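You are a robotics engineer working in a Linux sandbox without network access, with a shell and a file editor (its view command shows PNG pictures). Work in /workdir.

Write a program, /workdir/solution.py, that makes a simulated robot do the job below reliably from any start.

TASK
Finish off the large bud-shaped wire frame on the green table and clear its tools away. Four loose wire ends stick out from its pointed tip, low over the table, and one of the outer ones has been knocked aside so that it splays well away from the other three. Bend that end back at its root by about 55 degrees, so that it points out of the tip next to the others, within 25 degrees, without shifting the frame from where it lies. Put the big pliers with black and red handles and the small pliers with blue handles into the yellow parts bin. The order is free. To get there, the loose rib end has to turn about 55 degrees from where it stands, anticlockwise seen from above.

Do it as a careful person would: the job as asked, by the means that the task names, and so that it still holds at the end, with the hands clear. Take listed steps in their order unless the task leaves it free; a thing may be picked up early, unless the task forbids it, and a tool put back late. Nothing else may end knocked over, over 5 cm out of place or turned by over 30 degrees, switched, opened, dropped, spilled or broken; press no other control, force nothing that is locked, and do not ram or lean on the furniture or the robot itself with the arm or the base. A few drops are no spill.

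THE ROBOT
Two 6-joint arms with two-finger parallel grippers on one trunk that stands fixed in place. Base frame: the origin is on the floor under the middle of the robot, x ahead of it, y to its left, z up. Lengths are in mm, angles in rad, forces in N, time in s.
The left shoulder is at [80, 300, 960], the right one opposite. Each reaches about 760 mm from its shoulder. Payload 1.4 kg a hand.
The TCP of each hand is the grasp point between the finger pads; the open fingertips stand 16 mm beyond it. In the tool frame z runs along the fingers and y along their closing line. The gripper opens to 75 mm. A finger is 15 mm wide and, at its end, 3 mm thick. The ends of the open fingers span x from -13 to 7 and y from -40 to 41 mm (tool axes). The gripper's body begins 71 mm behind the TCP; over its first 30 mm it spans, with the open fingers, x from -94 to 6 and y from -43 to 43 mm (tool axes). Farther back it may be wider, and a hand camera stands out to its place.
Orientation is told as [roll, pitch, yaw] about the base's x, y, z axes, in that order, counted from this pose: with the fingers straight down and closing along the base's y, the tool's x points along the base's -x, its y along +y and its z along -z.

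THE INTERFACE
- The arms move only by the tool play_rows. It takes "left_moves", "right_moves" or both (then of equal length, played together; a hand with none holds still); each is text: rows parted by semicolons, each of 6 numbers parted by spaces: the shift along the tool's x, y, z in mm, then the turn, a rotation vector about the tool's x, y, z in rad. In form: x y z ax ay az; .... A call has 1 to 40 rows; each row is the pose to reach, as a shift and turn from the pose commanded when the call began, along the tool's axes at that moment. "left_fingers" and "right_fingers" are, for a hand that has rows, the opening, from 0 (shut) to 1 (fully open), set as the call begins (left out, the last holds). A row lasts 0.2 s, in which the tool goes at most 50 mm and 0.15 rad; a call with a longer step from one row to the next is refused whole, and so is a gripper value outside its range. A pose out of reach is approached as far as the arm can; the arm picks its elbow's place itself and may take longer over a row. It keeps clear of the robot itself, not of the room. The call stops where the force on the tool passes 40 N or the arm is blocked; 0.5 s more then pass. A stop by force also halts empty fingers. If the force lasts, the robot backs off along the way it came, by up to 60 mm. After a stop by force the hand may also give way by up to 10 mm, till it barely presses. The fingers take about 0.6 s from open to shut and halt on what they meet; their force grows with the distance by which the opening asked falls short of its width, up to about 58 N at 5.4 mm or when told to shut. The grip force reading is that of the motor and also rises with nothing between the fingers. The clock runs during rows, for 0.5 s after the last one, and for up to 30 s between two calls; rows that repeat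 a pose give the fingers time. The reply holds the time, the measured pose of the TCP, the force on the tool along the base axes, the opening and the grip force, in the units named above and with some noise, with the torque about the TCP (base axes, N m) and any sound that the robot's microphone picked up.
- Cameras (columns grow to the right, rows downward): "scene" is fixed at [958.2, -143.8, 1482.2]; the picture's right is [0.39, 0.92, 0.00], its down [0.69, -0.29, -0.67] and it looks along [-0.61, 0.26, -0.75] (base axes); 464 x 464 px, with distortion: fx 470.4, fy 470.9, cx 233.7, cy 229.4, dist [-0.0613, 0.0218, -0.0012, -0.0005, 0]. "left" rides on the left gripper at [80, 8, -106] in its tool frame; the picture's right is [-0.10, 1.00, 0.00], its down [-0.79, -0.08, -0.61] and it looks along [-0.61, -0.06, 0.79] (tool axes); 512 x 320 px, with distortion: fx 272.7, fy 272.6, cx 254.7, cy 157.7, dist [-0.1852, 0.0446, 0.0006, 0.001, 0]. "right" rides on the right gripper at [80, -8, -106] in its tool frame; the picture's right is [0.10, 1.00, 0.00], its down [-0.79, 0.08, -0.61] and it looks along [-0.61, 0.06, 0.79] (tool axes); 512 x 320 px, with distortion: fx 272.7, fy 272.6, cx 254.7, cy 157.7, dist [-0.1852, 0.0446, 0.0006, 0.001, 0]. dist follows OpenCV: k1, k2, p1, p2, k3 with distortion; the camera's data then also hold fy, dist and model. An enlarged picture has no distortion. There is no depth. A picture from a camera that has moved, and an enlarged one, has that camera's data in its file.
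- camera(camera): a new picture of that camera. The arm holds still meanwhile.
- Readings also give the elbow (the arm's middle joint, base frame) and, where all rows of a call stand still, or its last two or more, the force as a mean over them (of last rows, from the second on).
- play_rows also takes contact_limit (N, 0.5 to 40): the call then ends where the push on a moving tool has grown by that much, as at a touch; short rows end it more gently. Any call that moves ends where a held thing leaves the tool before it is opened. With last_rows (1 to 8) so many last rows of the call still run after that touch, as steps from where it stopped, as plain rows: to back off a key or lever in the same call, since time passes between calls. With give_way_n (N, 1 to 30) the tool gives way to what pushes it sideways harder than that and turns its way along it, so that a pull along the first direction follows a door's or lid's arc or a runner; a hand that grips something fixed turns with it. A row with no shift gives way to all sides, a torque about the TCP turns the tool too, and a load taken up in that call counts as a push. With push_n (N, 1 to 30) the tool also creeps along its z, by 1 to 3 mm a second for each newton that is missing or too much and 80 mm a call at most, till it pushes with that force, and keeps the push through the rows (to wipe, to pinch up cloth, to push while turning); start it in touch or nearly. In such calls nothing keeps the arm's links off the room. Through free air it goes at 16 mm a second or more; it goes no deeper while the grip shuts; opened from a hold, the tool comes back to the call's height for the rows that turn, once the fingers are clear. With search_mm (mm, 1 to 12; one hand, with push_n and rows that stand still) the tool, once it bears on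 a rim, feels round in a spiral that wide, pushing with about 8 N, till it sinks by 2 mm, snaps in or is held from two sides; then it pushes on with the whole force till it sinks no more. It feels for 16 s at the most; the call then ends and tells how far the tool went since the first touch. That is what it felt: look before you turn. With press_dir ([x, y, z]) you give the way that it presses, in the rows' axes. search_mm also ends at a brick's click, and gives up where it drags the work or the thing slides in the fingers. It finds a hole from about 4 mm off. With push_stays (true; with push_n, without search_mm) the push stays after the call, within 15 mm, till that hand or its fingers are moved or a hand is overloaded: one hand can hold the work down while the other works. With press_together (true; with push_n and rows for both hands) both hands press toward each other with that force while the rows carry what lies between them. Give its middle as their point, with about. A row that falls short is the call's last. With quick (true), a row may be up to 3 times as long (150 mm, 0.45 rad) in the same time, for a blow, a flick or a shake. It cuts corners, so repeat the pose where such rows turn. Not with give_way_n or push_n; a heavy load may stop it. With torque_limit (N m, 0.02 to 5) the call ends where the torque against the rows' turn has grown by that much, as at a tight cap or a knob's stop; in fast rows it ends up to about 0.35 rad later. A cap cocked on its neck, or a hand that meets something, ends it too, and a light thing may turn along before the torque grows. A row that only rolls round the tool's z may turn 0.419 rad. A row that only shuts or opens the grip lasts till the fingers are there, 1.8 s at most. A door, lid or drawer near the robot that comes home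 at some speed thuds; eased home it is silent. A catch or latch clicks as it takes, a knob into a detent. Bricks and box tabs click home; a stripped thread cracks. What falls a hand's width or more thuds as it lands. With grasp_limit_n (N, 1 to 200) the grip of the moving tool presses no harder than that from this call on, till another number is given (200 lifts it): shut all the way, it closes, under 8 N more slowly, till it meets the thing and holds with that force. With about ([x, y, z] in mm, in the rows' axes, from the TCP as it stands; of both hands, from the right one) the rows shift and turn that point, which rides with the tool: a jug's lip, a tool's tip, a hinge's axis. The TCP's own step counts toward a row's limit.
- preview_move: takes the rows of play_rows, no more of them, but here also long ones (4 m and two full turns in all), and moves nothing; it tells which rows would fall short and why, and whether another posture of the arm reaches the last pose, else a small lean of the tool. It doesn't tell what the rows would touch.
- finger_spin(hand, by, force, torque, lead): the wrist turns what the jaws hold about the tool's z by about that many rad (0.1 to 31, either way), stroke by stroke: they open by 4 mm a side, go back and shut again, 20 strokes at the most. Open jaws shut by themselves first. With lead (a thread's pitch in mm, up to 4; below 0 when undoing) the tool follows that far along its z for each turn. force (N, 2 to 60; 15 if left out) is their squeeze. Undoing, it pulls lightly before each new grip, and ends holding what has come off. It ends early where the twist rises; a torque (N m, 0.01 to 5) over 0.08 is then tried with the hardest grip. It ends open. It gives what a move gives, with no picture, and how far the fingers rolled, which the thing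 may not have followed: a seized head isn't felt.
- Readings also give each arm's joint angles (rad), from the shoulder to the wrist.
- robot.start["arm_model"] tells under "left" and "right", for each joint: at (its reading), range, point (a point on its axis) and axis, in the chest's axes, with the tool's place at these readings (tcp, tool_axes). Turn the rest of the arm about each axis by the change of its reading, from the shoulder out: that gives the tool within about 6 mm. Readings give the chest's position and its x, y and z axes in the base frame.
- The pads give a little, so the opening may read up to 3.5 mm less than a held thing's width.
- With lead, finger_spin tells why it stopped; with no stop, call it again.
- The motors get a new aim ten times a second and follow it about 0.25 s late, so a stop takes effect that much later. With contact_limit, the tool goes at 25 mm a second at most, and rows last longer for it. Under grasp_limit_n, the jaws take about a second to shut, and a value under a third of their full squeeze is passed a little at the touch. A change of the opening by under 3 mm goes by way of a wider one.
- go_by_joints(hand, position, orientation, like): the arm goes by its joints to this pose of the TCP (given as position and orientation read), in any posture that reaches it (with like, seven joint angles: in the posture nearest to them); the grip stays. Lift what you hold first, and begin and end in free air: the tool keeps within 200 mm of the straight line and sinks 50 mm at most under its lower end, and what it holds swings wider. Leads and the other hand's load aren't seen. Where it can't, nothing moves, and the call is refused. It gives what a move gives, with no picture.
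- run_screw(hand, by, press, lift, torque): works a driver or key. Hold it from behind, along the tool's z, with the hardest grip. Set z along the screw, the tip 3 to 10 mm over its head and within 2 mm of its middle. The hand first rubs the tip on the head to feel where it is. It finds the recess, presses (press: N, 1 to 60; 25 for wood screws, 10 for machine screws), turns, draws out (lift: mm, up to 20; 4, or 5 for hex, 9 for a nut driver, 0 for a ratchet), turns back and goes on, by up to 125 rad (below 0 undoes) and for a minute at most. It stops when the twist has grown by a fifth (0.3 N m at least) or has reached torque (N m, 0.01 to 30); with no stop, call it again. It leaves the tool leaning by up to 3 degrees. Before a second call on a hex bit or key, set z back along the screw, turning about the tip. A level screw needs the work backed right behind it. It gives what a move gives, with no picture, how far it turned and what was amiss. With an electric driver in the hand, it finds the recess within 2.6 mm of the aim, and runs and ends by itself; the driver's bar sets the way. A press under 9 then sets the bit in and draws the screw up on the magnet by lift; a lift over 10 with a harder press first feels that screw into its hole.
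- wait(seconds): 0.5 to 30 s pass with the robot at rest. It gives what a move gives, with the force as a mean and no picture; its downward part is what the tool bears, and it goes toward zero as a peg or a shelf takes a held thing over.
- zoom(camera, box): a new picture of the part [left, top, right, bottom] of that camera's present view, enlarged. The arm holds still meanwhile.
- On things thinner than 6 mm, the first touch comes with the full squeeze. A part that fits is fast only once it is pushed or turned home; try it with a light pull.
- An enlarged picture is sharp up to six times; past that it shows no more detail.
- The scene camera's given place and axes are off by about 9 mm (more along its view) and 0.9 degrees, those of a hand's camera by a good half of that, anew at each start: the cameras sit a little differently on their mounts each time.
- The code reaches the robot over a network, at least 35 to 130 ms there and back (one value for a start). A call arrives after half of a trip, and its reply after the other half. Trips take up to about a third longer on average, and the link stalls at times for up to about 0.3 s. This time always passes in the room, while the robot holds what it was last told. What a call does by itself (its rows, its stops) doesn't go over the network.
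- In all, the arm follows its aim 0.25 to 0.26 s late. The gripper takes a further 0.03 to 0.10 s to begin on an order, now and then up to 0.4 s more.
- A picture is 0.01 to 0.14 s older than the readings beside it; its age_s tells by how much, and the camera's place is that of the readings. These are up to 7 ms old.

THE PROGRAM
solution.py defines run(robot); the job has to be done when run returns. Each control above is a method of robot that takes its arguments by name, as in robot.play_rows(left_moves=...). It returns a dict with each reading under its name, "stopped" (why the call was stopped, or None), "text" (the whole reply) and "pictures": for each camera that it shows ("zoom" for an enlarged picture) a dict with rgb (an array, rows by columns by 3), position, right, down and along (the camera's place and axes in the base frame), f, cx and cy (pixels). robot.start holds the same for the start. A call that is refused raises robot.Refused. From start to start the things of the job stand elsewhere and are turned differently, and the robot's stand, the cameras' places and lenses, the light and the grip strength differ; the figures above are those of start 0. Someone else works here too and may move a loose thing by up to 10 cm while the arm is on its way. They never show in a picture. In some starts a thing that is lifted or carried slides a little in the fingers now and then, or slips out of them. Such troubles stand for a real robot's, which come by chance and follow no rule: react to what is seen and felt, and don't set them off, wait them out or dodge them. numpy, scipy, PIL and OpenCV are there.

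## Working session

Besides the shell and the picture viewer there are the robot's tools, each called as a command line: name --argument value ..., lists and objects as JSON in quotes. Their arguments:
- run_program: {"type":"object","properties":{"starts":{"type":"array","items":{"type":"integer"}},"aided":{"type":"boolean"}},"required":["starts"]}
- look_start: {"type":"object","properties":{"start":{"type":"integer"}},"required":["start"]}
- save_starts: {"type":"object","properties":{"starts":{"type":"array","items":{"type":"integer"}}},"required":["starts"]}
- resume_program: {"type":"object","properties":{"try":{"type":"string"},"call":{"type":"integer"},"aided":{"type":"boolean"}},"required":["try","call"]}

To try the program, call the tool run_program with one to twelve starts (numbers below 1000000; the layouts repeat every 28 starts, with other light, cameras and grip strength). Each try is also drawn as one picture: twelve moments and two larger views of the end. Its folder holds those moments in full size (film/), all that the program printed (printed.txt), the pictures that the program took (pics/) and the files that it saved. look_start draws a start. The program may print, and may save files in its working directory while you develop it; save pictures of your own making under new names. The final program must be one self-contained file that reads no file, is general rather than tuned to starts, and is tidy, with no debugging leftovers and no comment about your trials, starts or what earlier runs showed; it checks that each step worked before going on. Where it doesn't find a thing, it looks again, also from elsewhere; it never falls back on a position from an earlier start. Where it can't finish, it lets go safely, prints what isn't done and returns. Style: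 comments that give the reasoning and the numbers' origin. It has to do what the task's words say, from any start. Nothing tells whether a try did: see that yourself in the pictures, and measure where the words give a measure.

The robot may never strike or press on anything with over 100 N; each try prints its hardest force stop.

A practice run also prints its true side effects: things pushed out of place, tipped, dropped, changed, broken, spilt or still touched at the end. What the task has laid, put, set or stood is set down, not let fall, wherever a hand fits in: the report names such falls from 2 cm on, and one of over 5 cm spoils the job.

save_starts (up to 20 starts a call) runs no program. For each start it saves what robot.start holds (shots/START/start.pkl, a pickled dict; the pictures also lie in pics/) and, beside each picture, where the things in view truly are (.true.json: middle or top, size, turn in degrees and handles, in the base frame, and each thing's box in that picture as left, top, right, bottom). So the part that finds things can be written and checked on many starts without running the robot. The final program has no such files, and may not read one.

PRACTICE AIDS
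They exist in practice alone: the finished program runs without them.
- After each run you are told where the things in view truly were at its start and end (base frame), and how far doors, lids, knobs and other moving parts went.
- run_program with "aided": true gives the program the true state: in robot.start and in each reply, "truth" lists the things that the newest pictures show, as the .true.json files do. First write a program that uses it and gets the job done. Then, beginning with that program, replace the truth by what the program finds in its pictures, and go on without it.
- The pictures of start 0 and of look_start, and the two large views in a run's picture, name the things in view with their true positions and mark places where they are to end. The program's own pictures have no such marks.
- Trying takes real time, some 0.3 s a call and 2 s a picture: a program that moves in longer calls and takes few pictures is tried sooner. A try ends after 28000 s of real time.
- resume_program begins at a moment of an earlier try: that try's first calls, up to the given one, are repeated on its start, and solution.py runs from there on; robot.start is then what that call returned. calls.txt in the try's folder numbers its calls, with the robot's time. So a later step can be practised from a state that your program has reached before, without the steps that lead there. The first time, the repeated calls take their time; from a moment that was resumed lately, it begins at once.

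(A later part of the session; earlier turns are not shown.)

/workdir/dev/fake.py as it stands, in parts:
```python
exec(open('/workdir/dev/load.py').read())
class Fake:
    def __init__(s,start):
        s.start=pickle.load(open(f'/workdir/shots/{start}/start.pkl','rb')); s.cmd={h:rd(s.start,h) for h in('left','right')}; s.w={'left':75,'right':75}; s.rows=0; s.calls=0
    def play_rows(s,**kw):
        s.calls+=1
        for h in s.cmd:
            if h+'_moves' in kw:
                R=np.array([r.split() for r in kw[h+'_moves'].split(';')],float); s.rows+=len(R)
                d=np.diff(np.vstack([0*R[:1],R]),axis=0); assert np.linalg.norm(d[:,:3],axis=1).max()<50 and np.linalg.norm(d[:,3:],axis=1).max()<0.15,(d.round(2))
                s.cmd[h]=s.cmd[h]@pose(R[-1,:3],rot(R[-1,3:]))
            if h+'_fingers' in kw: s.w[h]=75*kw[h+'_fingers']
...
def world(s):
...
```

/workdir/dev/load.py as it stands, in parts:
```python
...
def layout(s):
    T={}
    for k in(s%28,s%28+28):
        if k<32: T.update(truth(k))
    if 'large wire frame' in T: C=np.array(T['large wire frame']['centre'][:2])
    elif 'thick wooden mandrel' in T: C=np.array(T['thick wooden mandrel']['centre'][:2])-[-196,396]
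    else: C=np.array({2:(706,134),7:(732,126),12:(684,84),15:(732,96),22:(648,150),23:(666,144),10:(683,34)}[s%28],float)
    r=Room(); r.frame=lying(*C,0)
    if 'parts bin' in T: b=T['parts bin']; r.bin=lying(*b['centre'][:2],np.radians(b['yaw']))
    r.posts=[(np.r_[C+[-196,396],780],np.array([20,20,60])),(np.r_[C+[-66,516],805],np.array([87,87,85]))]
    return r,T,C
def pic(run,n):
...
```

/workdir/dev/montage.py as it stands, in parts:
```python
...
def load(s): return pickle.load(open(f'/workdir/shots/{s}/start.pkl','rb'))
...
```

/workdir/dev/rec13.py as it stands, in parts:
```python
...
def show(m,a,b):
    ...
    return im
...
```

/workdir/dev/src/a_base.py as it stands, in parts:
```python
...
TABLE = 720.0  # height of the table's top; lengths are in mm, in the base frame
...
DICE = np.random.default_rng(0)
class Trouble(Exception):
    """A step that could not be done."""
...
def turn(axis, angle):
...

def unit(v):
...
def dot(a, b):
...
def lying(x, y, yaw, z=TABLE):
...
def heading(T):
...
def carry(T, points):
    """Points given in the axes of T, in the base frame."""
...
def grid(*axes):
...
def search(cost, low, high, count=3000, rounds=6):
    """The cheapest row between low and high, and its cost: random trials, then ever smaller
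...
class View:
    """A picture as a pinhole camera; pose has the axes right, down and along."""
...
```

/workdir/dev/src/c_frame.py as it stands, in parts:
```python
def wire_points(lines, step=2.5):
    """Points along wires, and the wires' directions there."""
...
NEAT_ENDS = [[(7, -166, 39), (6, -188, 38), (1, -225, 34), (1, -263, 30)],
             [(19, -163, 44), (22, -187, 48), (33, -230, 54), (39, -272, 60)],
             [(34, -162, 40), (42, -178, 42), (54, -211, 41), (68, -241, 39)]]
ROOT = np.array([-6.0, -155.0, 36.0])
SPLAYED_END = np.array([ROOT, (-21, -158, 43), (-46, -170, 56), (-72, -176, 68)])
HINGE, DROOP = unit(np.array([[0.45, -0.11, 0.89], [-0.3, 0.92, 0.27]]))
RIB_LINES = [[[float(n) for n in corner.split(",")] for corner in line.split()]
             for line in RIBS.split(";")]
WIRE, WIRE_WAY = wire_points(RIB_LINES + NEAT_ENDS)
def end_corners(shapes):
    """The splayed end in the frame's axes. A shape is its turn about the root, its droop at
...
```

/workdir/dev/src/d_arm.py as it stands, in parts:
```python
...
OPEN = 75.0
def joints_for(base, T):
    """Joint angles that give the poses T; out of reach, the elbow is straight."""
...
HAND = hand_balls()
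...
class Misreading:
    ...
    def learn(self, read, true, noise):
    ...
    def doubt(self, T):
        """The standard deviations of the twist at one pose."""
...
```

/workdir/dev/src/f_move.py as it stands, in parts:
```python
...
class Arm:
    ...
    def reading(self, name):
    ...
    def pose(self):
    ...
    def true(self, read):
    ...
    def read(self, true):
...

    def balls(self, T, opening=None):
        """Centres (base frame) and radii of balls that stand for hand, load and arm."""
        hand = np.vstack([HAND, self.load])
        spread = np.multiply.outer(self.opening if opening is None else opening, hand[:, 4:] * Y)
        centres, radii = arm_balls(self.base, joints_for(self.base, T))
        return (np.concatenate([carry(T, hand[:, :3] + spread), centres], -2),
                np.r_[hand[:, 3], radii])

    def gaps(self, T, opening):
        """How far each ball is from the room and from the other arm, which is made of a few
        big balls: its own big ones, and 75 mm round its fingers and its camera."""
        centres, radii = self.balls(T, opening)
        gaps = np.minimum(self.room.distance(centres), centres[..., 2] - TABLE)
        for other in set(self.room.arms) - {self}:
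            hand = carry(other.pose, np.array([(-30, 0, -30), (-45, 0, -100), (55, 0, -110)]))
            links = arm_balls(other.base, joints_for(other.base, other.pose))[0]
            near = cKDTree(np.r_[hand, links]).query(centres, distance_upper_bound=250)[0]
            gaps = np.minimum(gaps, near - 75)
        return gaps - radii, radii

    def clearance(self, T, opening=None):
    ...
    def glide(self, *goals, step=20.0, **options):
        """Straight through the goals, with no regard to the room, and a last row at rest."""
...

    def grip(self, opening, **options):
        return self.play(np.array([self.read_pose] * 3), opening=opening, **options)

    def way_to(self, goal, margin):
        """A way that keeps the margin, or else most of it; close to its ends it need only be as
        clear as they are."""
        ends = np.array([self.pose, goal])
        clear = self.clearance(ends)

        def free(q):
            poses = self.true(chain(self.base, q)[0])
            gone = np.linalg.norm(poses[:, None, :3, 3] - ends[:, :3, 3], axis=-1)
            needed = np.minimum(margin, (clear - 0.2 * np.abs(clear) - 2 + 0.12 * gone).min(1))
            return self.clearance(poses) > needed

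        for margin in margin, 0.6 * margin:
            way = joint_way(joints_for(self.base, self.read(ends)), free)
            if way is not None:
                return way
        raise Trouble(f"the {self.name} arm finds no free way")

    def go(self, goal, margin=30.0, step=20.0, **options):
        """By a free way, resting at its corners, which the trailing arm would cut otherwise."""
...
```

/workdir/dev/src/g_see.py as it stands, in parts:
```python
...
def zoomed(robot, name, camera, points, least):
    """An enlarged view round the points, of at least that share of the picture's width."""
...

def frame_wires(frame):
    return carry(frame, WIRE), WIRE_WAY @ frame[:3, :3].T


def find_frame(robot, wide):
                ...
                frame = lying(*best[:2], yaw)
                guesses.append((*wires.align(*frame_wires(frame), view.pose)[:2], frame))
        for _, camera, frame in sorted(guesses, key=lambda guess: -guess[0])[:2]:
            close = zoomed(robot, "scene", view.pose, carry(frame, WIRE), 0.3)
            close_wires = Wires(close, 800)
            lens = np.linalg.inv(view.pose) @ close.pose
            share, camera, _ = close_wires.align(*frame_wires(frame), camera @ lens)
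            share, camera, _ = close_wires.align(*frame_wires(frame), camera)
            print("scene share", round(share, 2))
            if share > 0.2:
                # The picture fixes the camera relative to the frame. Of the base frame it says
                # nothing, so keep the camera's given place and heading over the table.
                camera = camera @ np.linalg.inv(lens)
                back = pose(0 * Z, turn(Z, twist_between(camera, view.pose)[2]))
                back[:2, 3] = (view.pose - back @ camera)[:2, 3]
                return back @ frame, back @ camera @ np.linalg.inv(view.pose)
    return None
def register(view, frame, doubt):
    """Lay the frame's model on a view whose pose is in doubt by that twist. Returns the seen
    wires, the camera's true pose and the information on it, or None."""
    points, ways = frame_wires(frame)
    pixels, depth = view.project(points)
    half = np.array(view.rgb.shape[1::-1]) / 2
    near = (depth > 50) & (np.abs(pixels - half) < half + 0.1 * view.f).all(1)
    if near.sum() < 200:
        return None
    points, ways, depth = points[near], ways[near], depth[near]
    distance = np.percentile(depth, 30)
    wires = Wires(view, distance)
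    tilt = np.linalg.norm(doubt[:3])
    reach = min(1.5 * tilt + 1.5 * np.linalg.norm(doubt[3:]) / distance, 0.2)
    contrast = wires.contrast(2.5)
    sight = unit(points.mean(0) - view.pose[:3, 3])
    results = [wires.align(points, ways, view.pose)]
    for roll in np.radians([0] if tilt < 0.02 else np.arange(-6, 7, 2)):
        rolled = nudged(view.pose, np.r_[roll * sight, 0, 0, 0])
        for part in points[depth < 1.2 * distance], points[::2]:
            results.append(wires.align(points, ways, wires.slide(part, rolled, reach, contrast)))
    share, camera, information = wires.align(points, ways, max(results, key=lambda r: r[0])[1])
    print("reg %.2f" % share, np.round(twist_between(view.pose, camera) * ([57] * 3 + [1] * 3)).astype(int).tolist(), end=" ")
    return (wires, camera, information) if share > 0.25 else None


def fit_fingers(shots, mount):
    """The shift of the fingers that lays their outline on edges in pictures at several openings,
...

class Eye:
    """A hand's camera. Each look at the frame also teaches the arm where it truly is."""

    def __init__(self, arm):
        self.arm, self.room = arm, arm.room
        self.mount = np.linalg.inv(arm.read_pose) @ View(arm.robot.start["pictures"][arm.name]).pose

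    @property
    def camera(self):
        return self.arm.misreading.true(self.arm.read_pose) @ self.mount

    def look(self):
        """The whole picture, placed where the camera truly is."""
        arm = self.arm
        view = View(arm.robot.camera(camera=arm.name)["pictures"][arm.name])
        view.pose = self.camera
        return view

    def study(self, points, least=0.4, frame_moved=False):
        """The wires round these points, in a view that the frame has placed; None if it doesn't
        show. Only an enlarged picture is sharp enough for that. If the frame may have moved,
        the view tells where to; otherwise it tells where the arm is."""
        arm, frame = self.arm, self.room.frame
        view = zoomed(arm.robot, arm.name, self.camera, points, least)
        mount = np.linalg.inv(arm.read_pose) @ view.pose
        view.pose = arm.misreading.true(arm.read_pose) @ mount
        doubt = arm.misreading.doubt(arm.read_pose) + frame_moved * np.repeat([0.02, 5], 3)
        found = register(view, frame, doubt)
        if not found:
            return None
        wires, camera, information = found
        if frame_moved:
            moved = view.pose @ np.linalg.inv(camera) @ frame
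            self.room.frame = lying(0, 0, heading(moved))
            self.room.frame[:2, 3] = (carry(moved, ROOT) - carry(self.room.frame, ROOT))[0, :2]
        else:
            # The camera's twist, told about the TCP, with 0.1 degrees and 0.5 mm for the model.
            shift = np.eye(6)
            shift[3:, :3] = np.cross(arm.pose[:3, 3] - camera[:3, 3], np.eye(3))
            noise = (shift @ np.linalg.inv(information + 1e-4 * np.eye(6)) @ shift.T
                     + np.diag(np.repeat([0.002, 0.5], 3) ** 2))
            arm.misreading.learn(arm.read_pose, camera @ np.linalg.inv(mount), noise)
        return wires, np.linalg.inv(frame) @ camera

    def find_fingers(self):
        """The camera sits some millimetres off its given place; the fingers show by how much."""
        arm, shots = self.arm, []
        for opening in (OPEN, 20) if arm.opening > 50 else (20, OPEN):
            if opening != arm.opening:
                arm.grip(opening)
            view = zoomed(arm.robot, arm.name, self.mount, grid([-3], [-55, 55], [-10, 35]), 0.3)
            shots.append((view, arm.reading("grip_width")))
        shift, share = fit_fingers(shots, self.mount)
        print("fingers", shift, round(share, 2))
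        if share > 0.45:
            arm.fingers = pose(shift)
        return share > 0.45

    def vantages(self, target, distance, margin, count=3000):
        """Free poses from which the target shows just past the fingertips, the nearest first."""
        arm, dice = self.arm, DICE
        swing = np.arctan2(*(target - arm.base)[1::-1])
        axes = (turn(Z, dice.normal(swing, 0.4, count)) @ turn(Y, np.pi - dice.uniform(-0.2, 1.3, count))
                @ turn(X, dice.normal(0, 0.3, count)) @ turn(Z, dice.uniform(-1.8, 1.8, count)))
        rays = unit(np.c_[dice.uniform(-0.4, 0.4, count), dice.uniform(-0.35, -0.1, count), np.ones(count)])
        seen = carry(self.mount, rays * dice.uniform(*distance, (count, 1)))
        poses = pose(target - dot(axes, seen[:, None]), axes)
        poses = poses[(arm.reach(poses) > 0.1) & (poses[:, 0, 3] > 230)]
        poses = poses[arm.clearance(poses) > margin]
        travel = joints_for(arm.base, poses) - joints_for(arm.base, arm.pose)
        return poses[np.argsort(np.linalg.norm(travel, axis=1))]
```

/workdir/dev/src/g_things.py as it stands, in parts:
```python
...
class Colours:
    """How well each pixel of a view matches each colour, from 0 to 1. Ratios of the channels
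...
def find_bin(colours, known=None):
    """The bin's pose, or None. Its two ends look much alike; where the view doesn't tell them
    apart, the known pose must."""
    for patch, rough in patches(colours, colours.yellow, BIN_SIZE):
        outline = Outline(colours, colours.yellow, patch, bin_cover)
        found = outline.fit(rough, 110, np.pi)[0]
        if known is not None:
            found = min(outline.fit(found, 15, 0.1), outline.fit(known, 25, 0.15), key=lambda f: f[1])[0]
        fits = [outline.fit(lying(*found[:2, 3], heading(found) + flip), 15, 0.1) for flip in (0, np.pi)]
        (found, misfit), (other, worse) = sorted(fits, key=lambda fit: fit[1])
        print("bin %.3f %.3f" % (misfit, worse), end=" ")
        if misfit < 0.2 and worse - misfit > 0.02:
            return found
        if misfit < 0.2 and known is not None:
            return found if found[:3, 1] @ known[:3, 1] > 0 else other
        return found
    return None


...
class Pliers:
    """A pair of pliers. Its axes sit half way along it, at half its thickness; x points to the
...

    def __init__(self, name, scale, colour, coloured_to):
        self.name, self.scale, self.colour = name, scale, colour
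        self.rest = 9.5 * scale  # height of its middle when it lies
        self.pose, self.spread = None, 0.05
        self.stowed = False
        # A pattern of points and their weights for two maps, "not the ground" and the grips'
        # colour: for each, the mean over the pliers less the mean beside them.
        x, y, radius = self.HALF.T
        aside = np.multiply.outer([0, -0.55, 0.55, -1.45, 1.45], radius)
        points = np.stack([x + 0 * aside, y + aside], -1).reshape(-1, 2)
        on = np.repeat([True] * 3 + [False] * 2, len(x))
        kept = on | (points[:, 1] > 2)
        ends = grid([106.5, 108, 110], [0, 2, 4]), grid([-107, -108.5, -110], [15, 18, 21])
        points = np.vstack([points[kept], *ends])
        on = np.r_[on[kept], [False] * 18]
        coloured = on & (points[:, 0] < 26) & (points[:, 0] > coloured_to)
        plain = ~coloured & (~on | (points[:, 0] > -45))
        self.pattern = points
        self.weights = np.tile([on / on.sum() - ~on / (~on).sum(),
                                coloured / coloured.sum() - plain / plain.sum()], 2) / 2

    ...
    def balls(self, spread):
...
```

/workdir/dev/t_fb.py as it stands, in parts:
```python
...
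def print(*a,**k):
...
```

```bash
cd /workdir; cp -r dev/src dev/src_old; cat > dev/src/e_room.py <<'E'


# ---------------------------------------------------------------- what is in the way

FIELD_CORNER, FIELD_STEP = np.array([-300.0, -354.0, 0.0]), 6.0
# The bin and the mandrel, measured in pictures: half the width, half the length, the height.
# The bin's front, at -y, is low between two lips, and a ledge runs inside its back.
BIN_SIZE, MANDREL_SIZE = np.array([[72.5, 115.5, 125], [20, 20, 120]])
BIN_MOUTH, BIN_FRONT, BIN_FLOOR = 61.0, 61.0, 4.0
# Boxes are a middle and half sizes. Those of the bin stand for walls 7 mm thick with their ribs.
BIN_WALLS = [((0, 114, 0), (75, 3.5, 125)), ((0, 110, 118), (75, 4, 7)),
             ((0, -114, 0), (75, 3.5, BIN_FRONT)),
             *(((side * 71.5, 0, 0), (3.5, 117.5, 125)) for side in (1, -1)),
             *(((side * 68, -114, 0), (7, 3.5, 125)) for side in (1, -1))]
# The robot's own shelf, and the room on either side of it, which no camera has checked.
KEEP_OUT = [((0, 0, 0), (140, 450, 875)), *(((0, y, 0), (240, 300, 2000)) for y in (780, -780))]


def inside_of(T, points):
    """Points of the base frame in the axes of T."""
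    return (points - T[:3, 3]) @ T[:3, :3]


def placed(T, boxes):
    return [(T @ pose(middle), np.array(half, float)) for middle, half in boxes]


def box_distance(points, boxes):
    """Distance from the nearest of the boxes, negative inside one."""
    columns = np.ascontiguousarray(points.reshape(-1, 3).T, np.float32)
    distance = np.full(columns.shape[1], 1e3, np.float32)
    for T, half in boxes:
        back = np.linalg.inv(T).astype(np.float32)
        beyond = np.abs(back[:3, :3] @ columns + back[:3, 3:]) - np.float32(half)[:, None]
        outside = np.sqrt((np.maximum(beyond, 0) ** 2).sum(0))
        distance = np.minimum(distance, outside + np.minimum(beyond.max(0), 0))
    return distance.reshape(points.shape[:-1])


def frame_field():
    """Distances from the frame's hull and from what sticks out of it, but for the splayed end,
    on a grid 80 mm wider than the frame."""
    faces = ConvexHull(np.vstack([*RIB_LINES, THICK_HOOP])).equations.astype(np.float32)
    ends = cKDTree(wire_points([*NEAT_ENDS, STUB])[0])
    layers = []
    for x in range(101):
        points = FIELD_CORNER + FIELD_STEP * grid([x], range(106), range(65))
        hull = (points.astype(np.float32) @ faces[:, :3].T + faces[:, 3]).max(1)
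        layers.append(np.minimum(hull, ends.query(points)[0] - 1).reshape(106, 65))
    return np.array(layers, np.float32)


class Room:
    """The things on the table, as far as they have been found."""

    def __init__(self):
        self.frame = self.bin = self.mandrel = None
        self.end = np.zeros(3)  # the splayed end's shape; None while it is to be touched
        self.arms, self.pliers = [], []
        self.target = None  # the pliers that are to be touched
        self.floor = TABLE  # hands keep above this
        self.field = frame_field()

    def boxes(self):
        boxes = placed(np.eye(4), KEEP_OUT)
        if self.bin is not None:
            boxes += placed(self.bin, BIN_WALLS)
        if self.mandrel is not None:
            boxes.append((self.mandrel, MANDREL_SIZE))
        if self.end is not None:
            root, *_, tip = carry(self.frame, end_corners(self.end))
            axes = Rotation.align_vectors([tip - root], [X])[0].as_matrix()
            boxes.append((pose((root + tip) / 2, axes), np.array([38, 2, 2])))
        for pliers in self.pliers:
            if pliers.pose is not None and pliers is not self.target and not pliers.stowed:
                boxes += placed(pliers.pose, pliers.scale * pliers.BOXES)
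        return boxes

    def distance(self, points):
        """Distance from all but the table."""
        cells = (inside_of(self.frame, points) - FIELD_CORNER) / FIELD_STEP
        from_frame = ndimage.map_coordinates(self.field, np.moveaxis(cells, -1, 0), order=1,
                                             mode="nearest")
        return np.minimum(from_frame, box_distance(points, self.boxes()))

    def beyond_table(self, points):
        """How far points may lie beyond the table's edge. Between things that stand on a table
        there is table."""
        known = [carry(self.frame, WIRE), carry(self.bin, BIN_SIZE * grid([-1, 1], [-1, 1], [0]))]
        known += [pliers.seen_at for pliers in self.pliers if pliers.seen_at]
        edges = ConvexHull(np.vstack(known)[:, :2]).equations
        return (points[..., :2] @ edges[:, :2].T + edges[:, 2]).max(-1)
E
python3 - <<'E'
p='/workdir/dev/src/c_frame.py'; s=open(p).read()
s=s.replace('''ROOT = np.array''','''THICK_HOOP = [(-196, 116, 97), (-208, 66, 142), (-201, 5, 199)]
STUB = [(-201, 5, 199), (-219, 5, 185)]
ROOT = np.array''',1)
open(p,'w').write(s)

p='/workdir/dev/src/f_move.py'; s=open(p).read()
s=s.replace("centres[..., 2] - TABLE)","centres[..., 2] - self.room.floor)")
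s=s.replace('''        """A way that keeps the margin, or else most of it; close to its ends it need only be as
        clear as they are."""''','''        """A way that keeps the margin, or else most of it; close to its ends it need only be as
        clear as they are. A load stays over the table and not much higher than it must."""''')
s=s.replace('''            return self.clearance(poses) > needed
''','''            good = self.clearance(poses) > needed
            if len(self.load):
                beyond = self.room.beyond_table(np.r_[ends, poses][:, :3, 3])
                good &= beyond[2:] < max(*beyond[:2], 0) + 25
                good &= (poses[:, 2, 3] < max(*ends[:, 2, 3], TABLE + 150) + 70)
                good &= poses[:, 2, 2] < -0.5
            return good
''')
s=s.replace('''    def grip(self, opening, **options):''','''    def lower(self, most):
        """Straight down in short steps till the hand no longer follows. The force reading is too
        rough to tell a touch, but the soft arm presses with only a few newtons for each step that
        it falls short. Returns how far it got, or None if it met nothing."""
        start = self.pose
        while start[2, 3] - self.pose[2, 3] < most:
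            height = self.pose[2, 3]
            stopped = self.glide(pose([*start[:2, 3], height - 7], start[:3, :3]), step=4)
            print("  low %.1f" % (height - self.pose[2, 3]), self.reading("ft_force"), stopped, end="")  # DBG
            if stopped or height - self.pose[2, 3] < 3:
                return start[2, 3] - self.pose[2, 3]
        return None

    def grip(self, opening, **options):''')
s+='''
    def park(self):
        """Hand down, well above all low things, and swung out of the other arm's way."""
        axes = turn(Z, 0.3 * self.side) @ turn(Y, np.pi)
        goal = pose([370, 400 * self.side, 1000], axes)
        if np.linalg.norm((self.pose - goal)[:3, 3]) > 30:
            self.go(goal, 35, step=30)
'''
open(p,'w').write(s)
E
python3 - <<'E'
p='/workdir/dev/src/g_see.py'; s=open(p).read()
a=s.index('class Eye:')
s=s[:a]+'''class Eye:
    """A hand's camera. Each look at the frame also teaches the arm where it truly is."""

    def __init__(self, arm):
        self.arm, self.room = arm, arm.room
        self.mount = np.linalg.inv(arm.read_pose) @ View(arm.robot.start["pictures"][arm.name]).pose
        self.knows_fingers = False

    @property
    def camera(self):
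        return self.arm.misreading.true(self.arm.read_pose) @ self.mount

    def look(self):
        """The colours of the whole picture, placed where the camera truly is."""
        arm = self.arm
        view = View(arm.robot.camera(camera=arm.name)["pictures"][arm.name])
        view.pose = self.camera
        return Colours(view)

    def study(self, points, least):
        """The wires round these points and the camera's pose in the frame's axes; None if the
        frame doesn't show. Only an enlarged picture is sharp enough for that."""
        arm, frame = self.arm, self.room.frame
        view = zoomed(arm.robot, arm.name, self.camera, points, least)
        mount = np.linalg.inv(arm.read_pose) @ view.pose
        view.pose = arm.misreading.true(arm.read_pose) @ mount
        found = register(view, frame, arm.misreading.doubt(arm.read_pose))
        if not found:
            return None
        wires, camera, information = found
        # The camera's twist, told about the TCP, with 0.1 degrees and 0.5 mm for the model.
        shift = np.eye(6)
        shift[3:, :3] = np.cross(arm.pose[:3, 3] - camera[:3, 3], np.eye(3))
        noise = (shift @ np.linalg.inv(information + 1e-4 * np.eye(6)) @ shift.T
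                 + np.diag(np.repeat([0.002, 0.5], 3) ** 2))
        arm.misreading.learn(arm.read_pose, camera @ np.linalg.inv(mount), noise)
        return wires, np.linalg.inv(frame) @ camera

    def find_fingers(self):
        """The camera sits some millimetres off its given place; the fingers show by how much."""
        arm, shots = self.arm, []
        for opening in 20, OPEN:
            arm.grip(opening)
            view = zoomed(arm.robot, arm.name, self.mount, grid([-3], [-55, 55], [-10, 35]), 0.3)
            shots.append((view, arm.reading("grip_width")))
        shift, share = fit_fingers(shots, self.mount)
        print("fingers", shift, round(share, 2))  # DBG
        self.knows_fingers = share > 0.45
        if self.knows_fingers:
            arm.fingers = pose(shift)

    def vantages(self, target, distance, margin, count=5000):
        """Free poses from which the target shows just past the fingertips, the nearest first."""
        arm = self.arm
        swing = np.arctan2(*(target - arm.base)[1::-1])
        axes = (turn(Z, DICE.normal(swing, 0.4, count))
                @ turn(Y, np.pi - DICE.uniform(-0.2, 1.3, count))
                @ turn(X, DICE.normal(0, 0.3, count)) @ turn(Z, DICE.uniform(-1.8, 1.8, count)))
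        rays = unit(DICE.uniform([-0.4, -0.35, 1], [0.4, -0.1, 1], (count, 3)))
        seen = carry(self.mount, rays * DICE.uniform(*distance, (count, 1)))
        poses = pose(target - dot(axes, seen[:, None]), axes)
        poses = poses[arm.reach(poses) > 0.1]
        poses = poses[arm.clearance(poses) > margin] if len(poses) else poses
        travel = joints_for(arm.base, poses) - joints_for(arm.base, arm.pose)
        return poses[np.argsort(np.linalg.norm(travel, axis=1))]

    def stands(self, target, distance, margin, dip, count):
        """Go to one stand after another, and yield there. Each looks down on the target by at
        least dip (rad), and from 0.5 rad aside of all earlier ones."""
        lines = np.zeros((1, 3))
        for _ in range(count):
            poses = self.vantages(target, distance, margin)
            sights = unit(target - (poses @ self.mount)[:, :3, 3])
            good = (sights[:, 2] < -np.sin(dip)) & ((sights @ lines.T).max(1) < np.cos(0.5))
            if good.any():
                lines = np.r_[lines, sights[good][:1]]
                self.arm.go(poses[good][0], margin, step=30)
                yield poses[good][0]

    def calibrate(self):
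        """Two studies of the side of the frame that is nearest to this arm; from afar, as the hand
        may be off by some centimetres at first."""
        arm = self.arm
        target = carry(self.room.frame, np.array([-150, 90, 130] if arm.side > 0 else TIP))[0]
        if len(arm.misreading.noises) > 1 and self.knows_fingers:
            return
        for _ in self.stands(target, (350, 450), 55, 0.55, 6):
            self.study(around(target, 80), 0.55)
            if not self.knows_fingers:
                self.find_fingers()
            if len(arm.misreading.noises) > 1 and self.knows_fingers:
                return
        if not arm.misreading.noises or not self.knows_fingers:
            raise Trouble(f"the {arm.name} hand's camera can't make out the frame and its fingers")
'''
s=s.replace('''def frame_wires(frame):''','''def around(middle, reach):
    return middle + reach * grid([-1, 1], [-1, 1], [0])


def frame_wires(frame):''')
s=s.replace('''print("scene share", round(share, 2))''','''print("scene share", round(share, 2))  # DBG''')
s=s.replace('''.tolist(), end=" ")''','''.tolist(), end=" ")  # DBG''')
open(p,'w').write(s)
p='/workdir/dev/src/c_frame.py'; s=open(p).read()
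s=s.replace('''SPLAYED_END = ''','''TIP = ROOT + [-25, -25, 15]  # the middle of the splayed end's way
SPLAYED_END = ''',1)
open(p,'w').write(s)
p='/workdir/dev/src/g_things.py'; s=open(p).read()
s=s.replace('''        self.stowed = False
''','''        self.stowed, self.seen_at = False, []
''')
s=s.replace('''
    def __init__(self, name, scale, colour''','''    BOXES = np.array([[(-38, 0, 0), (67, 33, 9.5)], [(66, 0, 0), (39, 15, 9.5)]])

    def __init__(self, name, scale, colour''')
s=s.replace('''end=" ")''','''end=" ")  # DBG''')
s=s.replace('''            return found if found[:3, 1] @ known[:3, 1] > 0 else other
        return found
''','''            return found if found[:3, 1] @ known[:3, 1] > 0 else other
''')
open(p,'w').write(s)
E
cat > dev/src/i_plan.py <<'E'


# ---------------------------------------------------------------- planning the pliers' way

# The way down into the bin, in its axes and from the pliers' last place: they pass the high back
# wall well clear of it, and move up to it before they pass the low front.
OVER_BIN = np.array([(0, -25, 142), (0, -14, 108), (0, 0, 74), (0, 0, 36), (0, 0, 0)])
# Limits of a grip (along the pliers, camera's side, pitch) and of a place in the bin (see in_bin).
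GRIP_LIMITS = np.array([[-45, 0, -0.6], [12, 1, 0.6]])
BIN_LIMITS = np.array([[-35, -30, 0, -0.5, -0.2, -0.35], [35, 30, 1, 0.5, 0.2, 0.35]])
HOPELESS = 200  # the price from which a plan isn't worth checking further


def short_of(value, wanted, scale):
    """A price that rises with the square of what is missing."""
    return (np.maximum(wanted - value, 0) / scale) ** 2


def summed(count, *parts):
    """The sum of prices for count choices. Each part is asked only about the choices that are
    still hopeful, which saves most of the work."""
    price, hopeful = np.zeros(count), np.ones(count, bool)
    for part in parts:
        price[~hopeful] += HOPELESS
        if hopeful.any():
            price[hopeful] += part(hopeful)
        hopeful = price < HOPELESS
    return price


def grips(pliers, choices):
    """The hand in the pliers' axes, across both grips, with the fingertips level with their
    underside; and a price for leaving the upright grip at the necks, by the centre of mass."""
    along, side, pitch = np.moveaxis(choices, -1, 0)
    axes = turn(Z, np.pi * np.round(side)) @ turn(Y, np.pi + pitch)
    tips = np.stack([along * pliers.scale, 0 * along, 9 * np.abs(np.sin(pitch)) - pliers.rest], -1)
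    return pose(tips - axes @ [-6, 0, 16], axes), ((along - 8) / 12) ** 2 + (pitch / 0.4) ** 2


def reach_price(arm, poses):
    """For runs of hand poses (first axis): joints near their limits."""
    reach = arm.reach(poses).min(0)
    return short_of(reach, 0.25, 0.15) + (reach < 0.05) * HOPELESS * (1.05 - reach)


def room_price(arm, poses, opening, wanted):
    """For runs of hand poses: less room than wanted. The fingers, whose place is best known, may
    come twice as near. The table doesn't count, as they are to touch it."""
    centres, radii = arm.balls(poses, opening, loaded=False)
    room = ((arm.room.distance(centres) - radii) * np.where(radii < 2, 2, 1)).min((0, 2))
    return np.minimum(short_of(room, wanted, wanted / 4), 80 - room)


def approach(hands):
    """Hand poses at the table, and those from which they are reached."""
    return np.array([hands @ pose(-back * Z) for back in (0, 40, 90)])


def in_bin(pliers, choices):
    """A choice is the place on the bin's floor, the end that the jaws point to, a slant to the
    bin's length, a slope and a lean. Gives the pliers' poses in the bin's axes."""
    x, y, end, slant, slope, lean = np.moveaxis(choices, -1, 0)
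    axes = turn(Z, np.pi * (np.round(end) - 0.5) + slant) @ turn(Y, slope) @ turn(X, lean)
    centres, radii = pliers.balls(0.0)
    lowest = (axes[..., 2, :] @ centres.T - radii).min(-1)
    return pose(np.stack([x, y, BIN_FLOOR - lowest], -1), axes)


def bin_prices(arm, pliers, grip, choices):
    """The parts of the price for setting the pliers down in the bin."""
    room = arm.room
    ends = in_bin(pliers, choices)
    run = room.bin @ pose(OVER_BIN)[:, None] @ ends

    def lying_well(k):
        # The big pair has 12 mm to spare in the bin's length. It may brush the back wall, whose
        # rim it has passed already, so most of that is kept for the front.
        centres, radii = pliers.balls(0.0)
        centres = carry(run[[1, 4]][:, k], centres) - 4 * room.bin[:3, 1]
        spare = (box_distance(centres, placed(room.bin, BIN_WALLS)) - radii).min((0, 2))
        price = short_of(spare, 6 if pliers.scale == 1 else 16, 2.5) + 100 * short_of(spare, 0, 10)
        price += ((ends[k, 2, 3] - BIN_FLOOR - pliers.rest) / 6) ** 2
        for other in room.pliers:
            if other.stowed and other is not pliers:
                price += short_of(np.abs(inside_of(other.pose, run[4, k, :3, 3])[:, 1]), 55, 35)
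        return price
    return (lying_well, lambda k: reach_price(arm, (run @ grip)[[0, 4]][:, k]),
            lambda k: room_price(arm, (run @ grip)[[1, 3, 4]][:, k], 60 * pliers.scale, 20))


def table_prices(arm, hands):
    """The parts of the price for taking pliers from the table, or laying them there."""
    return (lambda k: reach_price(arm, approach(hands[k])[::2]),
            lambda k: room_price(arm, approach(hands[k])[::2], OPEN, 24))


def plan_stowing(arm, pliers, lies):
    """The grip and the place in the bin, and their price; for pliers that lie at a pose, or for
    None, wherever it suits."""
    def cost(choices):
        grip, price = grips(pliers, choices[:, :3])
        parts = bin_prices(arm, pliers, grip, choices[:, 3:])
        if lies is not None:
            reaching, roomy = table_prices(arm, lies @ grip)
            parts = reaching, *parts, roomy
        return price + summed(len(choices), *parts)
    plans = []
    for side in 0, 1:
        limits = np.c_[GRIP_LIMITS, BIN_LIMITS]
        limits[:, :2] = [[0, side], [12, side]]
        plans.append(search(cost, *limits, 8000, 8))
    return sorted(plans, key=lambda plan: plan[1])


def plan_placing(arm, pliers, grip):
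    """The pose in the bin's axes for pliers that are already held, and its price."""
    def cost(choices):
        return summed(len(choices), *bin_prices(arm, pliers, grip, choices))
    choice, price = search(cost, *BIN_LIMITS, 8000, 8)
    return in_bin(pliers, choice), price


def plan_relay(arm, pliers, next_arm, next_grip):
    """A grip, and a free spot on the table where the pliers can be gripped anew; and the price."""
    room = arm.room

    def cost(choices):
        grip, price = grips(pliers, choices[:, :3])
        spots = lying(*choices[:, 3:].T, TABLE + pliers.rest)

        def lying_well(k):
            centres, radii = pliers.balls(0.05)
            spare = (room.distance(carry(spots[k], centres)) - radii).min(1)
            beyond = room.beyond_table(carry(spots[k], grid([-60, 60], [0], [0]))).max(1)
            return short_of(spare, 25, 5) + short_of(-beyond, 0, 6)
        stages = ((arm, pliers.pose @ grip), (arm, spots @ grip), (next_arm, spots @ next_grip))
        reaching, roomy = zip(*(table_prices(*stage) for stage in stages))
        price += np.linalg.norm((spots - pliers.pose)[:, :3, 3], axis=1) / 200
        return price + summed(len(choices), lying_well, *reaching, *roomy)
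    limits = np.c_[GRIP_LIMITS, [[220, -250, -4], [620, 520, 4]]]
    choice, price = search(cost, *limits, 30000, 10)
    return grips(pliers, choice[:3])[0], lying(*choice[3:], TABLE + pliers.rest), price
E
python3 - <<'E'
p='/workdir/dev/src/f_move.py'; s=open(p).read()
s=s.replace('''    def balls(self, T, opening=None):''','''    def balls(self, T, opening=None, loaded=True):''')
s=s.replace('''hand = np.vstack([HAND, self.load])''','''hand = np.vstack([HAND, self.load]) if loaded else HAND''')
open(p,'w').write(s)
p='/workdir/dev/load.py'; s=open(p).read()
s=s.replace('''    r.posts=[(np.r_[C+[-196,396],780],np.array([20,20,60])),(np.r_[C+[-66,516],805],np.array([87,87,85]))]
''','''    r.mandrel=lying(*(C+[-196,396]),0)
    for n,p in {'combination pliers':Pliers('big',1,'red',-5),'small blue pliers':Pliers('blue',.8,'blue',-110)}.items():
        if n in T: p.pose=lying(*T[n]['centre'][:2],np.radians(T[n]['yaw']),720+p.rest)@pose([0,12.5*p.scale,0]); p.seen_at=[p.pose[:3,3]]
        r.pliers.append(p)
''')
open(p,'w').write(s)
E
cat > dev/t_pp.py <<'E'
exec(open('/workdir/dev/fake.py').read())
for s in map(int,sys.argv[1:]):
    room,rb,L,R,T,C=world(s)
    for p in room.pliers:
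        room.target=p; o='%2d %-4s'%(s,p.name); t0=time.time(); best=1e9
        for arm in(L,R):
            c,price=plan_stowing(arm,p,p.pose)[0]; best=min(best,price)
            o+=' | %s %5.1f '%(arm.name[0],price)
            if price<100: o+='s%2.0f f%d p%3.0f xy%3.0f,%3.0f e%d '%(c[0],c[1],np.degrees(c[2]),c[3],c[4],round(c[5]))+str(np.degrees(c[6:]).round().astype(int).tolist())
        o+=' %.0fs'%(time.time()-t0)
        if best>7:
            for arm in(L,R):
                for c,price in plan_stowing(arm,p,None):
                    if price<7:
                        g,spot,pr=plan_relay(L,p,arm,grips(p,c[:3])[0]); o+='\n      relay %s%d %.1f+%.1f %s %.0f %.0fs'%(arm.name[0],c[1],price,pr,spot[:2,3].round(),np.degrees(heading(spot)),time.time()-t0)
        print(o,flush=True); p.pose=None
E
export OMP_NUM_THREADS=1 OPENBLAS_NUM_THREADS=1; (timeout 280 python3 dev/t_pp.py 0 1 2 3 5 > /tmp/a.txt 2>&1 &  timeout 280 python3 dev/t_pp.py 22 10 11 12 9 > /tmp/b.txt 2>&1; wait); cat /tmp/a.txt /tmp/b.txt
```

```text
 0 big  | l   2.6 s 5 f0 p-29 xy  5,  4 e1 [1, 5, -3] | r 1024.7  2s
 0 blue | l   0.8 s11 f1 p-20 xy  4,  1 e0 [0, 1, 3] | r 1061.4  1s
 1 big  | l  31.8 s 8 f1 p-22 xy 10,  6 e1 [9, 3, -19] | r   1.1 s10 f1 p-23 xy  9,  4 e0 [-1, 1, 7] 3s
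 1 blue | l  32.5 s 5 f1 p-26 xy 21,  1 e1 [8, 2, -17] | r 1061.4  1s
      relay r1 0.0+3.4 [431.  71.] 115 7s
      relay r0 0.0+8.6 [436.  56.] 142 9s
 2 big  | l  20.4 s 2 f1 p  8 xy -0, -5 e0 [-23, 3, 19] | r 1061.4  2s
      relay r1 0.0+22.2 [361. 100.] -142 10s
      relay r0 0.2+7.1 [394. 104.] 17 11s
 2 blue | l  10.3 s12 f1 p-20 xy  1, 18 e1 [-1, -11, -6] | r 1061.4  2s
      relay r1 0.0+27.9 [349.  94.] -134 8s
      relay r0 0.0+32.2 [397. 113.] 169 10s
 3 big  | l   3.1 s 0 f0 p-21 xy-24,  4 e1 [1, -1, 18] | r   0.3 s 6 f0 p -8 xy  5,  5 e1 [3, -1, -3] 4s
 3 blue | l  18.1 s10 f0 p 11 xy  2, -7 e0 [-24, -8, -20] | r 1061.4  2s
      relay l1 0.9+-5.6 [414. 287.] -118 6s
      relay l0 1.4+-1.0 [428. 273.] 52 9s
      relay r1 0.0+2.1 [367.  70.] -94 14s
      relay r0 0.0+2.0 [361.  88.] 77 16s
 5 big  | l  19.9 s 5 f0 p-17 xy-21,  4 e1 [1, -5, 16] | r  44.7 s 7 f1 p-25 xy -0,  3 e0 [6, -3, 0] 2s
      relay l1 1.2+1.5 [402. 150.] -114 6s
      relay l0 2.5+1.4 [409. 140.] -104 8s
      relay r1 0.1+1.9 [351.  64.] -101 14s
      relay r0 0.3+3.2 [379.  59.] 108 16s
 5 blue | l   1.8 s11 f1 p-30 xy-22, -4 e0 [8, 1, -10] | r 1061.4  1s
22 big  | l  16.2 s 9 f1 p 19 xy-26, -1 e0 [-14, 6, -19] | r  87.9 s12 f1 p-32 xy  9,  8 e1 [-1, -11, -6] 4s
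      relay l1 0.0+9.9 [357. 173.] 66 9s
      relay l0 0.1+11.3 [360. 164.] -100 12s
      relay r1 0.2+58.1 [373. 104.] -28 17s
      relay r0 0.3+66.6 [340.  66.] 92 19s
22 blue | l   0.0 s 7 f1 p  0 xy-16,  2 e0 [-1, 1, -10] | r 1061.4  2s
10 big  | l  22.6 s 0 f0 p-33 xy -6,  3 e1 [0, -3, 1] | r  19.2 s12 f1 p -5 xy -2,  3 e0 [3, -1, -2] 3s
      relay l1 1.1+0.3 [394.  71.] 75 7s
      relay l0 2.9+0.4 [401.  91.] -106 10s
      relay r1 0.2+26.0 [409.  41.] -64 16s
      relay r0 0.4+0.5 [387.  71.] 69 18s
10 blue | l   0.8 s 7 f1 p-19 xy-18, -7 e0 [3, 2, -12] | r 1061.4  1s
11 big  | l   3.1 s 7 f0 p-21 xy -3,  4 e1 [0, 1, 3] | r 1061.4  4s
11 blue | l   0.0 s 8 f1 p  0 xy -9, -4 e0 [-2, 1, -6] | r 1061.4  4s
12 big  | l  25.8 s 7 f1 p 23 xy -6, -7 e0 [-27, 3, 13] | r   0.5 s 9 f1 p-16 xy  1,  4 e0 [0, 1, 2] 3s
12 blue | l  12.1 s10 f1 p-17 xy 30, 19 e1 [-10, -10, -19] | r 1061.4  1s
      relay r1 0.0+3.4 [379.  86.] 114 8s
      relay r0 0.0+5.2 [387.  86.] 131 9s
 9 big  | l   1.5 s 7 f1 p  7 xy-11,  3 e0 [-1, 5, -10] | r 1061.4  3s
 9 blue | l   0.3 s 7 f0 p -4 xy-11, -5 e1 [0, 1, 10] | r 1061.4  1s
```

```bash
cd /workdir; cut -c1-220 runs/022_start6/printed.txt; cut -c1-220 runs/022_start4/printed.txt | head -50
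```

```text
scene share 0.36
frame [762.1  93.4] off [18.1  9.4] 0.4
reg 0.30 [2, 2, -2, 24, 3, -6] fingers [ 4.4  4.2 -5. ] 0.69
reg 0.38 [1, 0, 0, 5, 1, 0] reg 0.29 [1, 0, 0, 3, 2, 4] held 6.2 18.2 [0.4 0.2 0.3]
reg 0.45 [-3, -2, -1, 22, 10, -3] fingers [-0.9  6.5  3. ] 0.55
reg 0.47 [0, 0, 0, -3, 6, 1] reg 0.57 [0, 0, 0, 3, 0, 6] shape [-0.  -0.   0.2] [1.8 4.3]
plan 21 deg price 22.4 room 8 [-27.   2. -26.] [29.3  0.2  0.7  0.6]
reg 0.38 [1, -1, 0, 4, -1, -2] reg 0.37 [0, 0, 0, -1, -5, 1] shape [0.2 0.3 0.3] [1.8 4.2 0.8 1. ]
 in [ 2.  -0.1  1.5] {'': (0.0, 738, -71, 756)}
    [  2. -10.  -2.] {'': (0.3, 738, -71, 756)}
    [ 3. -6. -0.] {'': (7.3, 738, -71, 756)}
    [ 2. -2.  2.] {'': (16.8, 738, -71, 756)}
   out [ 0.3 -7.6 -0.9]
reg 0.56 [0, 0, 0, 2, -1, 2] reg 0.46 [0, 0, 0, 1, 4, -1] shape [16.8 -0.   1. ] [2.5 3.9]
frame [759.9  92. ] 0.5 {}
plan 22 deg price 8.0 room 14 [-26.  16. -14.] [0.  2.1 0.4 1.1]
reg 0.41 [0, 0, 1, 2, -2, 1] reg 0.36 [0, 0, -1, -1, 3, -2] shape [16.9  0.6  1.1] [2.3 3.7 2.7 0.1]
 in [0.2 0.4 0.3] {'': (16.9, 738, -71, 756)}
    [ 4. -6. -3.] {'': (17.2, 738, -71, 756), 'tip': -0.8}
    [ 3. -4. -2.] {'': (24.8, 739, -70, 756), 'tip': -0.9}
    [ 0.  0. -0.] {'': (34.5, 739, -70, 756), 'tip': -1.1}
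   out [ 1.9 -3.9 -0.4]
reg 0.45 [0, 0, -1, 2, 2, -3] reg 0.57 [0, 0, 1, -2, -1, 2] shape [35.7 -0.7  1.6] [5.8 4. ]
frame [762.8  94. ] 0.6 {'': (34.9, 739, -70, 756), 'tip': -1.2}
plan 20 deg price 10.3 room 16 [-40.  33.   3.] [0.  1.3 0.4 0.9]
reg 0.44 [0, 0, 0, 0, 2, 3] reg 0.42 [0, 0, 0, 0, -1, 0] shape [35.4 -0.8  1.6] [5.6 4.  1.6 0.8]
 in [-1.1  0.3 -2.1] {'tip': -1.2}
    [ 5. -6.  1.] {'tip': -1.3}
    [ 3. -3.  2.] {'tip': -1.5}
    [ 2. -1.  4.] {'tip': -1.7}
   out [ 6.  -3.8  8.3]
reg 0.57 [0, 0, 0, 1, 2, 1] reg 0.47 [0, 0, 0, 1, 2, -2] shape [50.9 -0.2  1.6] [4.2 8. ]
frame [759.3  92.1] 0.8 {'': (50.4, 739, -70, 756), 'tip': -1.8}
{'': (50.4, 739, -70, 756), 'tip': -1.8}
scene share 0.36
frame [659.1 131. ] off [ 3.1 -5. ] 0.2
reg 0.31 [2, 0, 0, 9, -6, -8] fingers [ 3.2 -1.3 -7.1] 0.72
reg 0.34 [1, 0, 0, 5, -9, 2] reg 0.22 [0, 1, 1, 1, -1, 2] held 5.8 17.7 [-0.3 -0.1 -1.4]
reg 0.47 [-2, 0, 2, 12, -11, -9] fingers [ 4.6  3.5 -7.8] 0.83
reg 0.55 [0, 0, 0, 4, 1, 2] reg 0.43 [-1, 0, 0, 4, -1, -4] shape [ 1.  -0.4  0.2] [2.7 2.4]
plan 30 deg price 6.3 room 16 [36. 45. -0.] [25.7  8.1  0.1  0.5]
reg 0.42 [0, 0, 0, -3, 8, 1] reg 0.37 [0, 0, 0, 0, -5, 2] shape [ 0.1 -0.5  1. ] [2.7 2.3 4.6 3.7]
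 in [-1.4 -0.2 -0. ] {'': (0.0, 651, -19, 756)}
    [-3. -5. -7.] {'': (0.1, 651, -19, 756)}
    [ 0. -8. -9.] {'': (4.2, 651, -19, 756)}
    [-2.  0. -7.] {'': (13.8, 651, -19, 756)}
    [-1. -1. -6.] {'': (17.9, 651, -19, 756)}
   out [ -9.9  -3.  -19.3]
reg 0.44 [0, 0, 0, 1, -1, 1] reg 0.51 [0, 0, 0, -2, 4, -1] shape [17.7  0.6  1.3] [3.6 2.4]
frame [660.  127.8] 0.1 {'': (18.0, 651, -19, 756), 'tip': -0.8}
plan 21 deg price 0.2 room 22 [13. 29. -7.] [30.9 10.   0.   1.1]
reg 0.47 [0, 0, 0, -1, 0, 2] reg 0.43 [0, 0, 0, 1, -3, 0] shape [18.2 -1.   2.3] [2.4 2.7 4.1 1.5]
 in [-0.5  1.1  2.3] {'': (18.0, 651, -19, 756), 'tip': -0.8}
    [-0. -6. -9.] {'': (18.2, 651, -19, 756), 'tip': -0.8}
    [ 0. -6. -8.] {'': (23.3, 651, -19, 756), 'tip': -1.0, 'middle': -0.9}
    [-1. -2. -6.] {'': (32.6, 651, -19, 756), 'tip': -1.3, 'middle': -1.1}
   out [-1.2 -6.9 -9.2]
reg 0.52 [0, 0, 0, 0, -2, -1] reg 0.43 [0, 0, 0, -1, -3, 1] shape [32.9 -1.   3.3] [3.1 4.1]
frame [661.2 131.6] 0.1 {'': (32.8, 651, -19, 756), 'tip': -1.4, 'middle': -1.7}
plan 23 deg price 0.2 room 22 [11. 28.  7.] [0.  9.9 0.1 1.3]
reg 0.48 [0, 0, 0, 0, 5, 1] reg 0.46 [0, 0, 0, 0, 1, 0] shape [32.6 -1.2  4.3] [3.5 4.1 0.6 0.6]
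 in [-1.1  0.3 -1.9] {'tip': -1.4, 'middle': -1.7}
    [-1. -3. -6.] {'tip': -1.5, 'middle': -1.9}
    [ 3. -4. -9.] {'tip': -1.7, 'middle': -2.1}
    [ 0. -0. -5.] {'tip': -1.9, 'middle': -2.5}
   out [ 3.6 -2.  -1. ]
reg 0.42 [0, 0, 0, 3, 3, -2] reg 0.53 [0, 0, 0, -3, 2, 0] shape [44.7 -5.3  5. ] [4.1 2.8]
frame [660.9 128. ] 0.2 {'': (46.8, 651, -19, 756), 'tip': -2.0, 'middle': -5.6}
{'': (46.8, 651, -19, 756), 'tip': -2.0, 'middle': -5.6}
```

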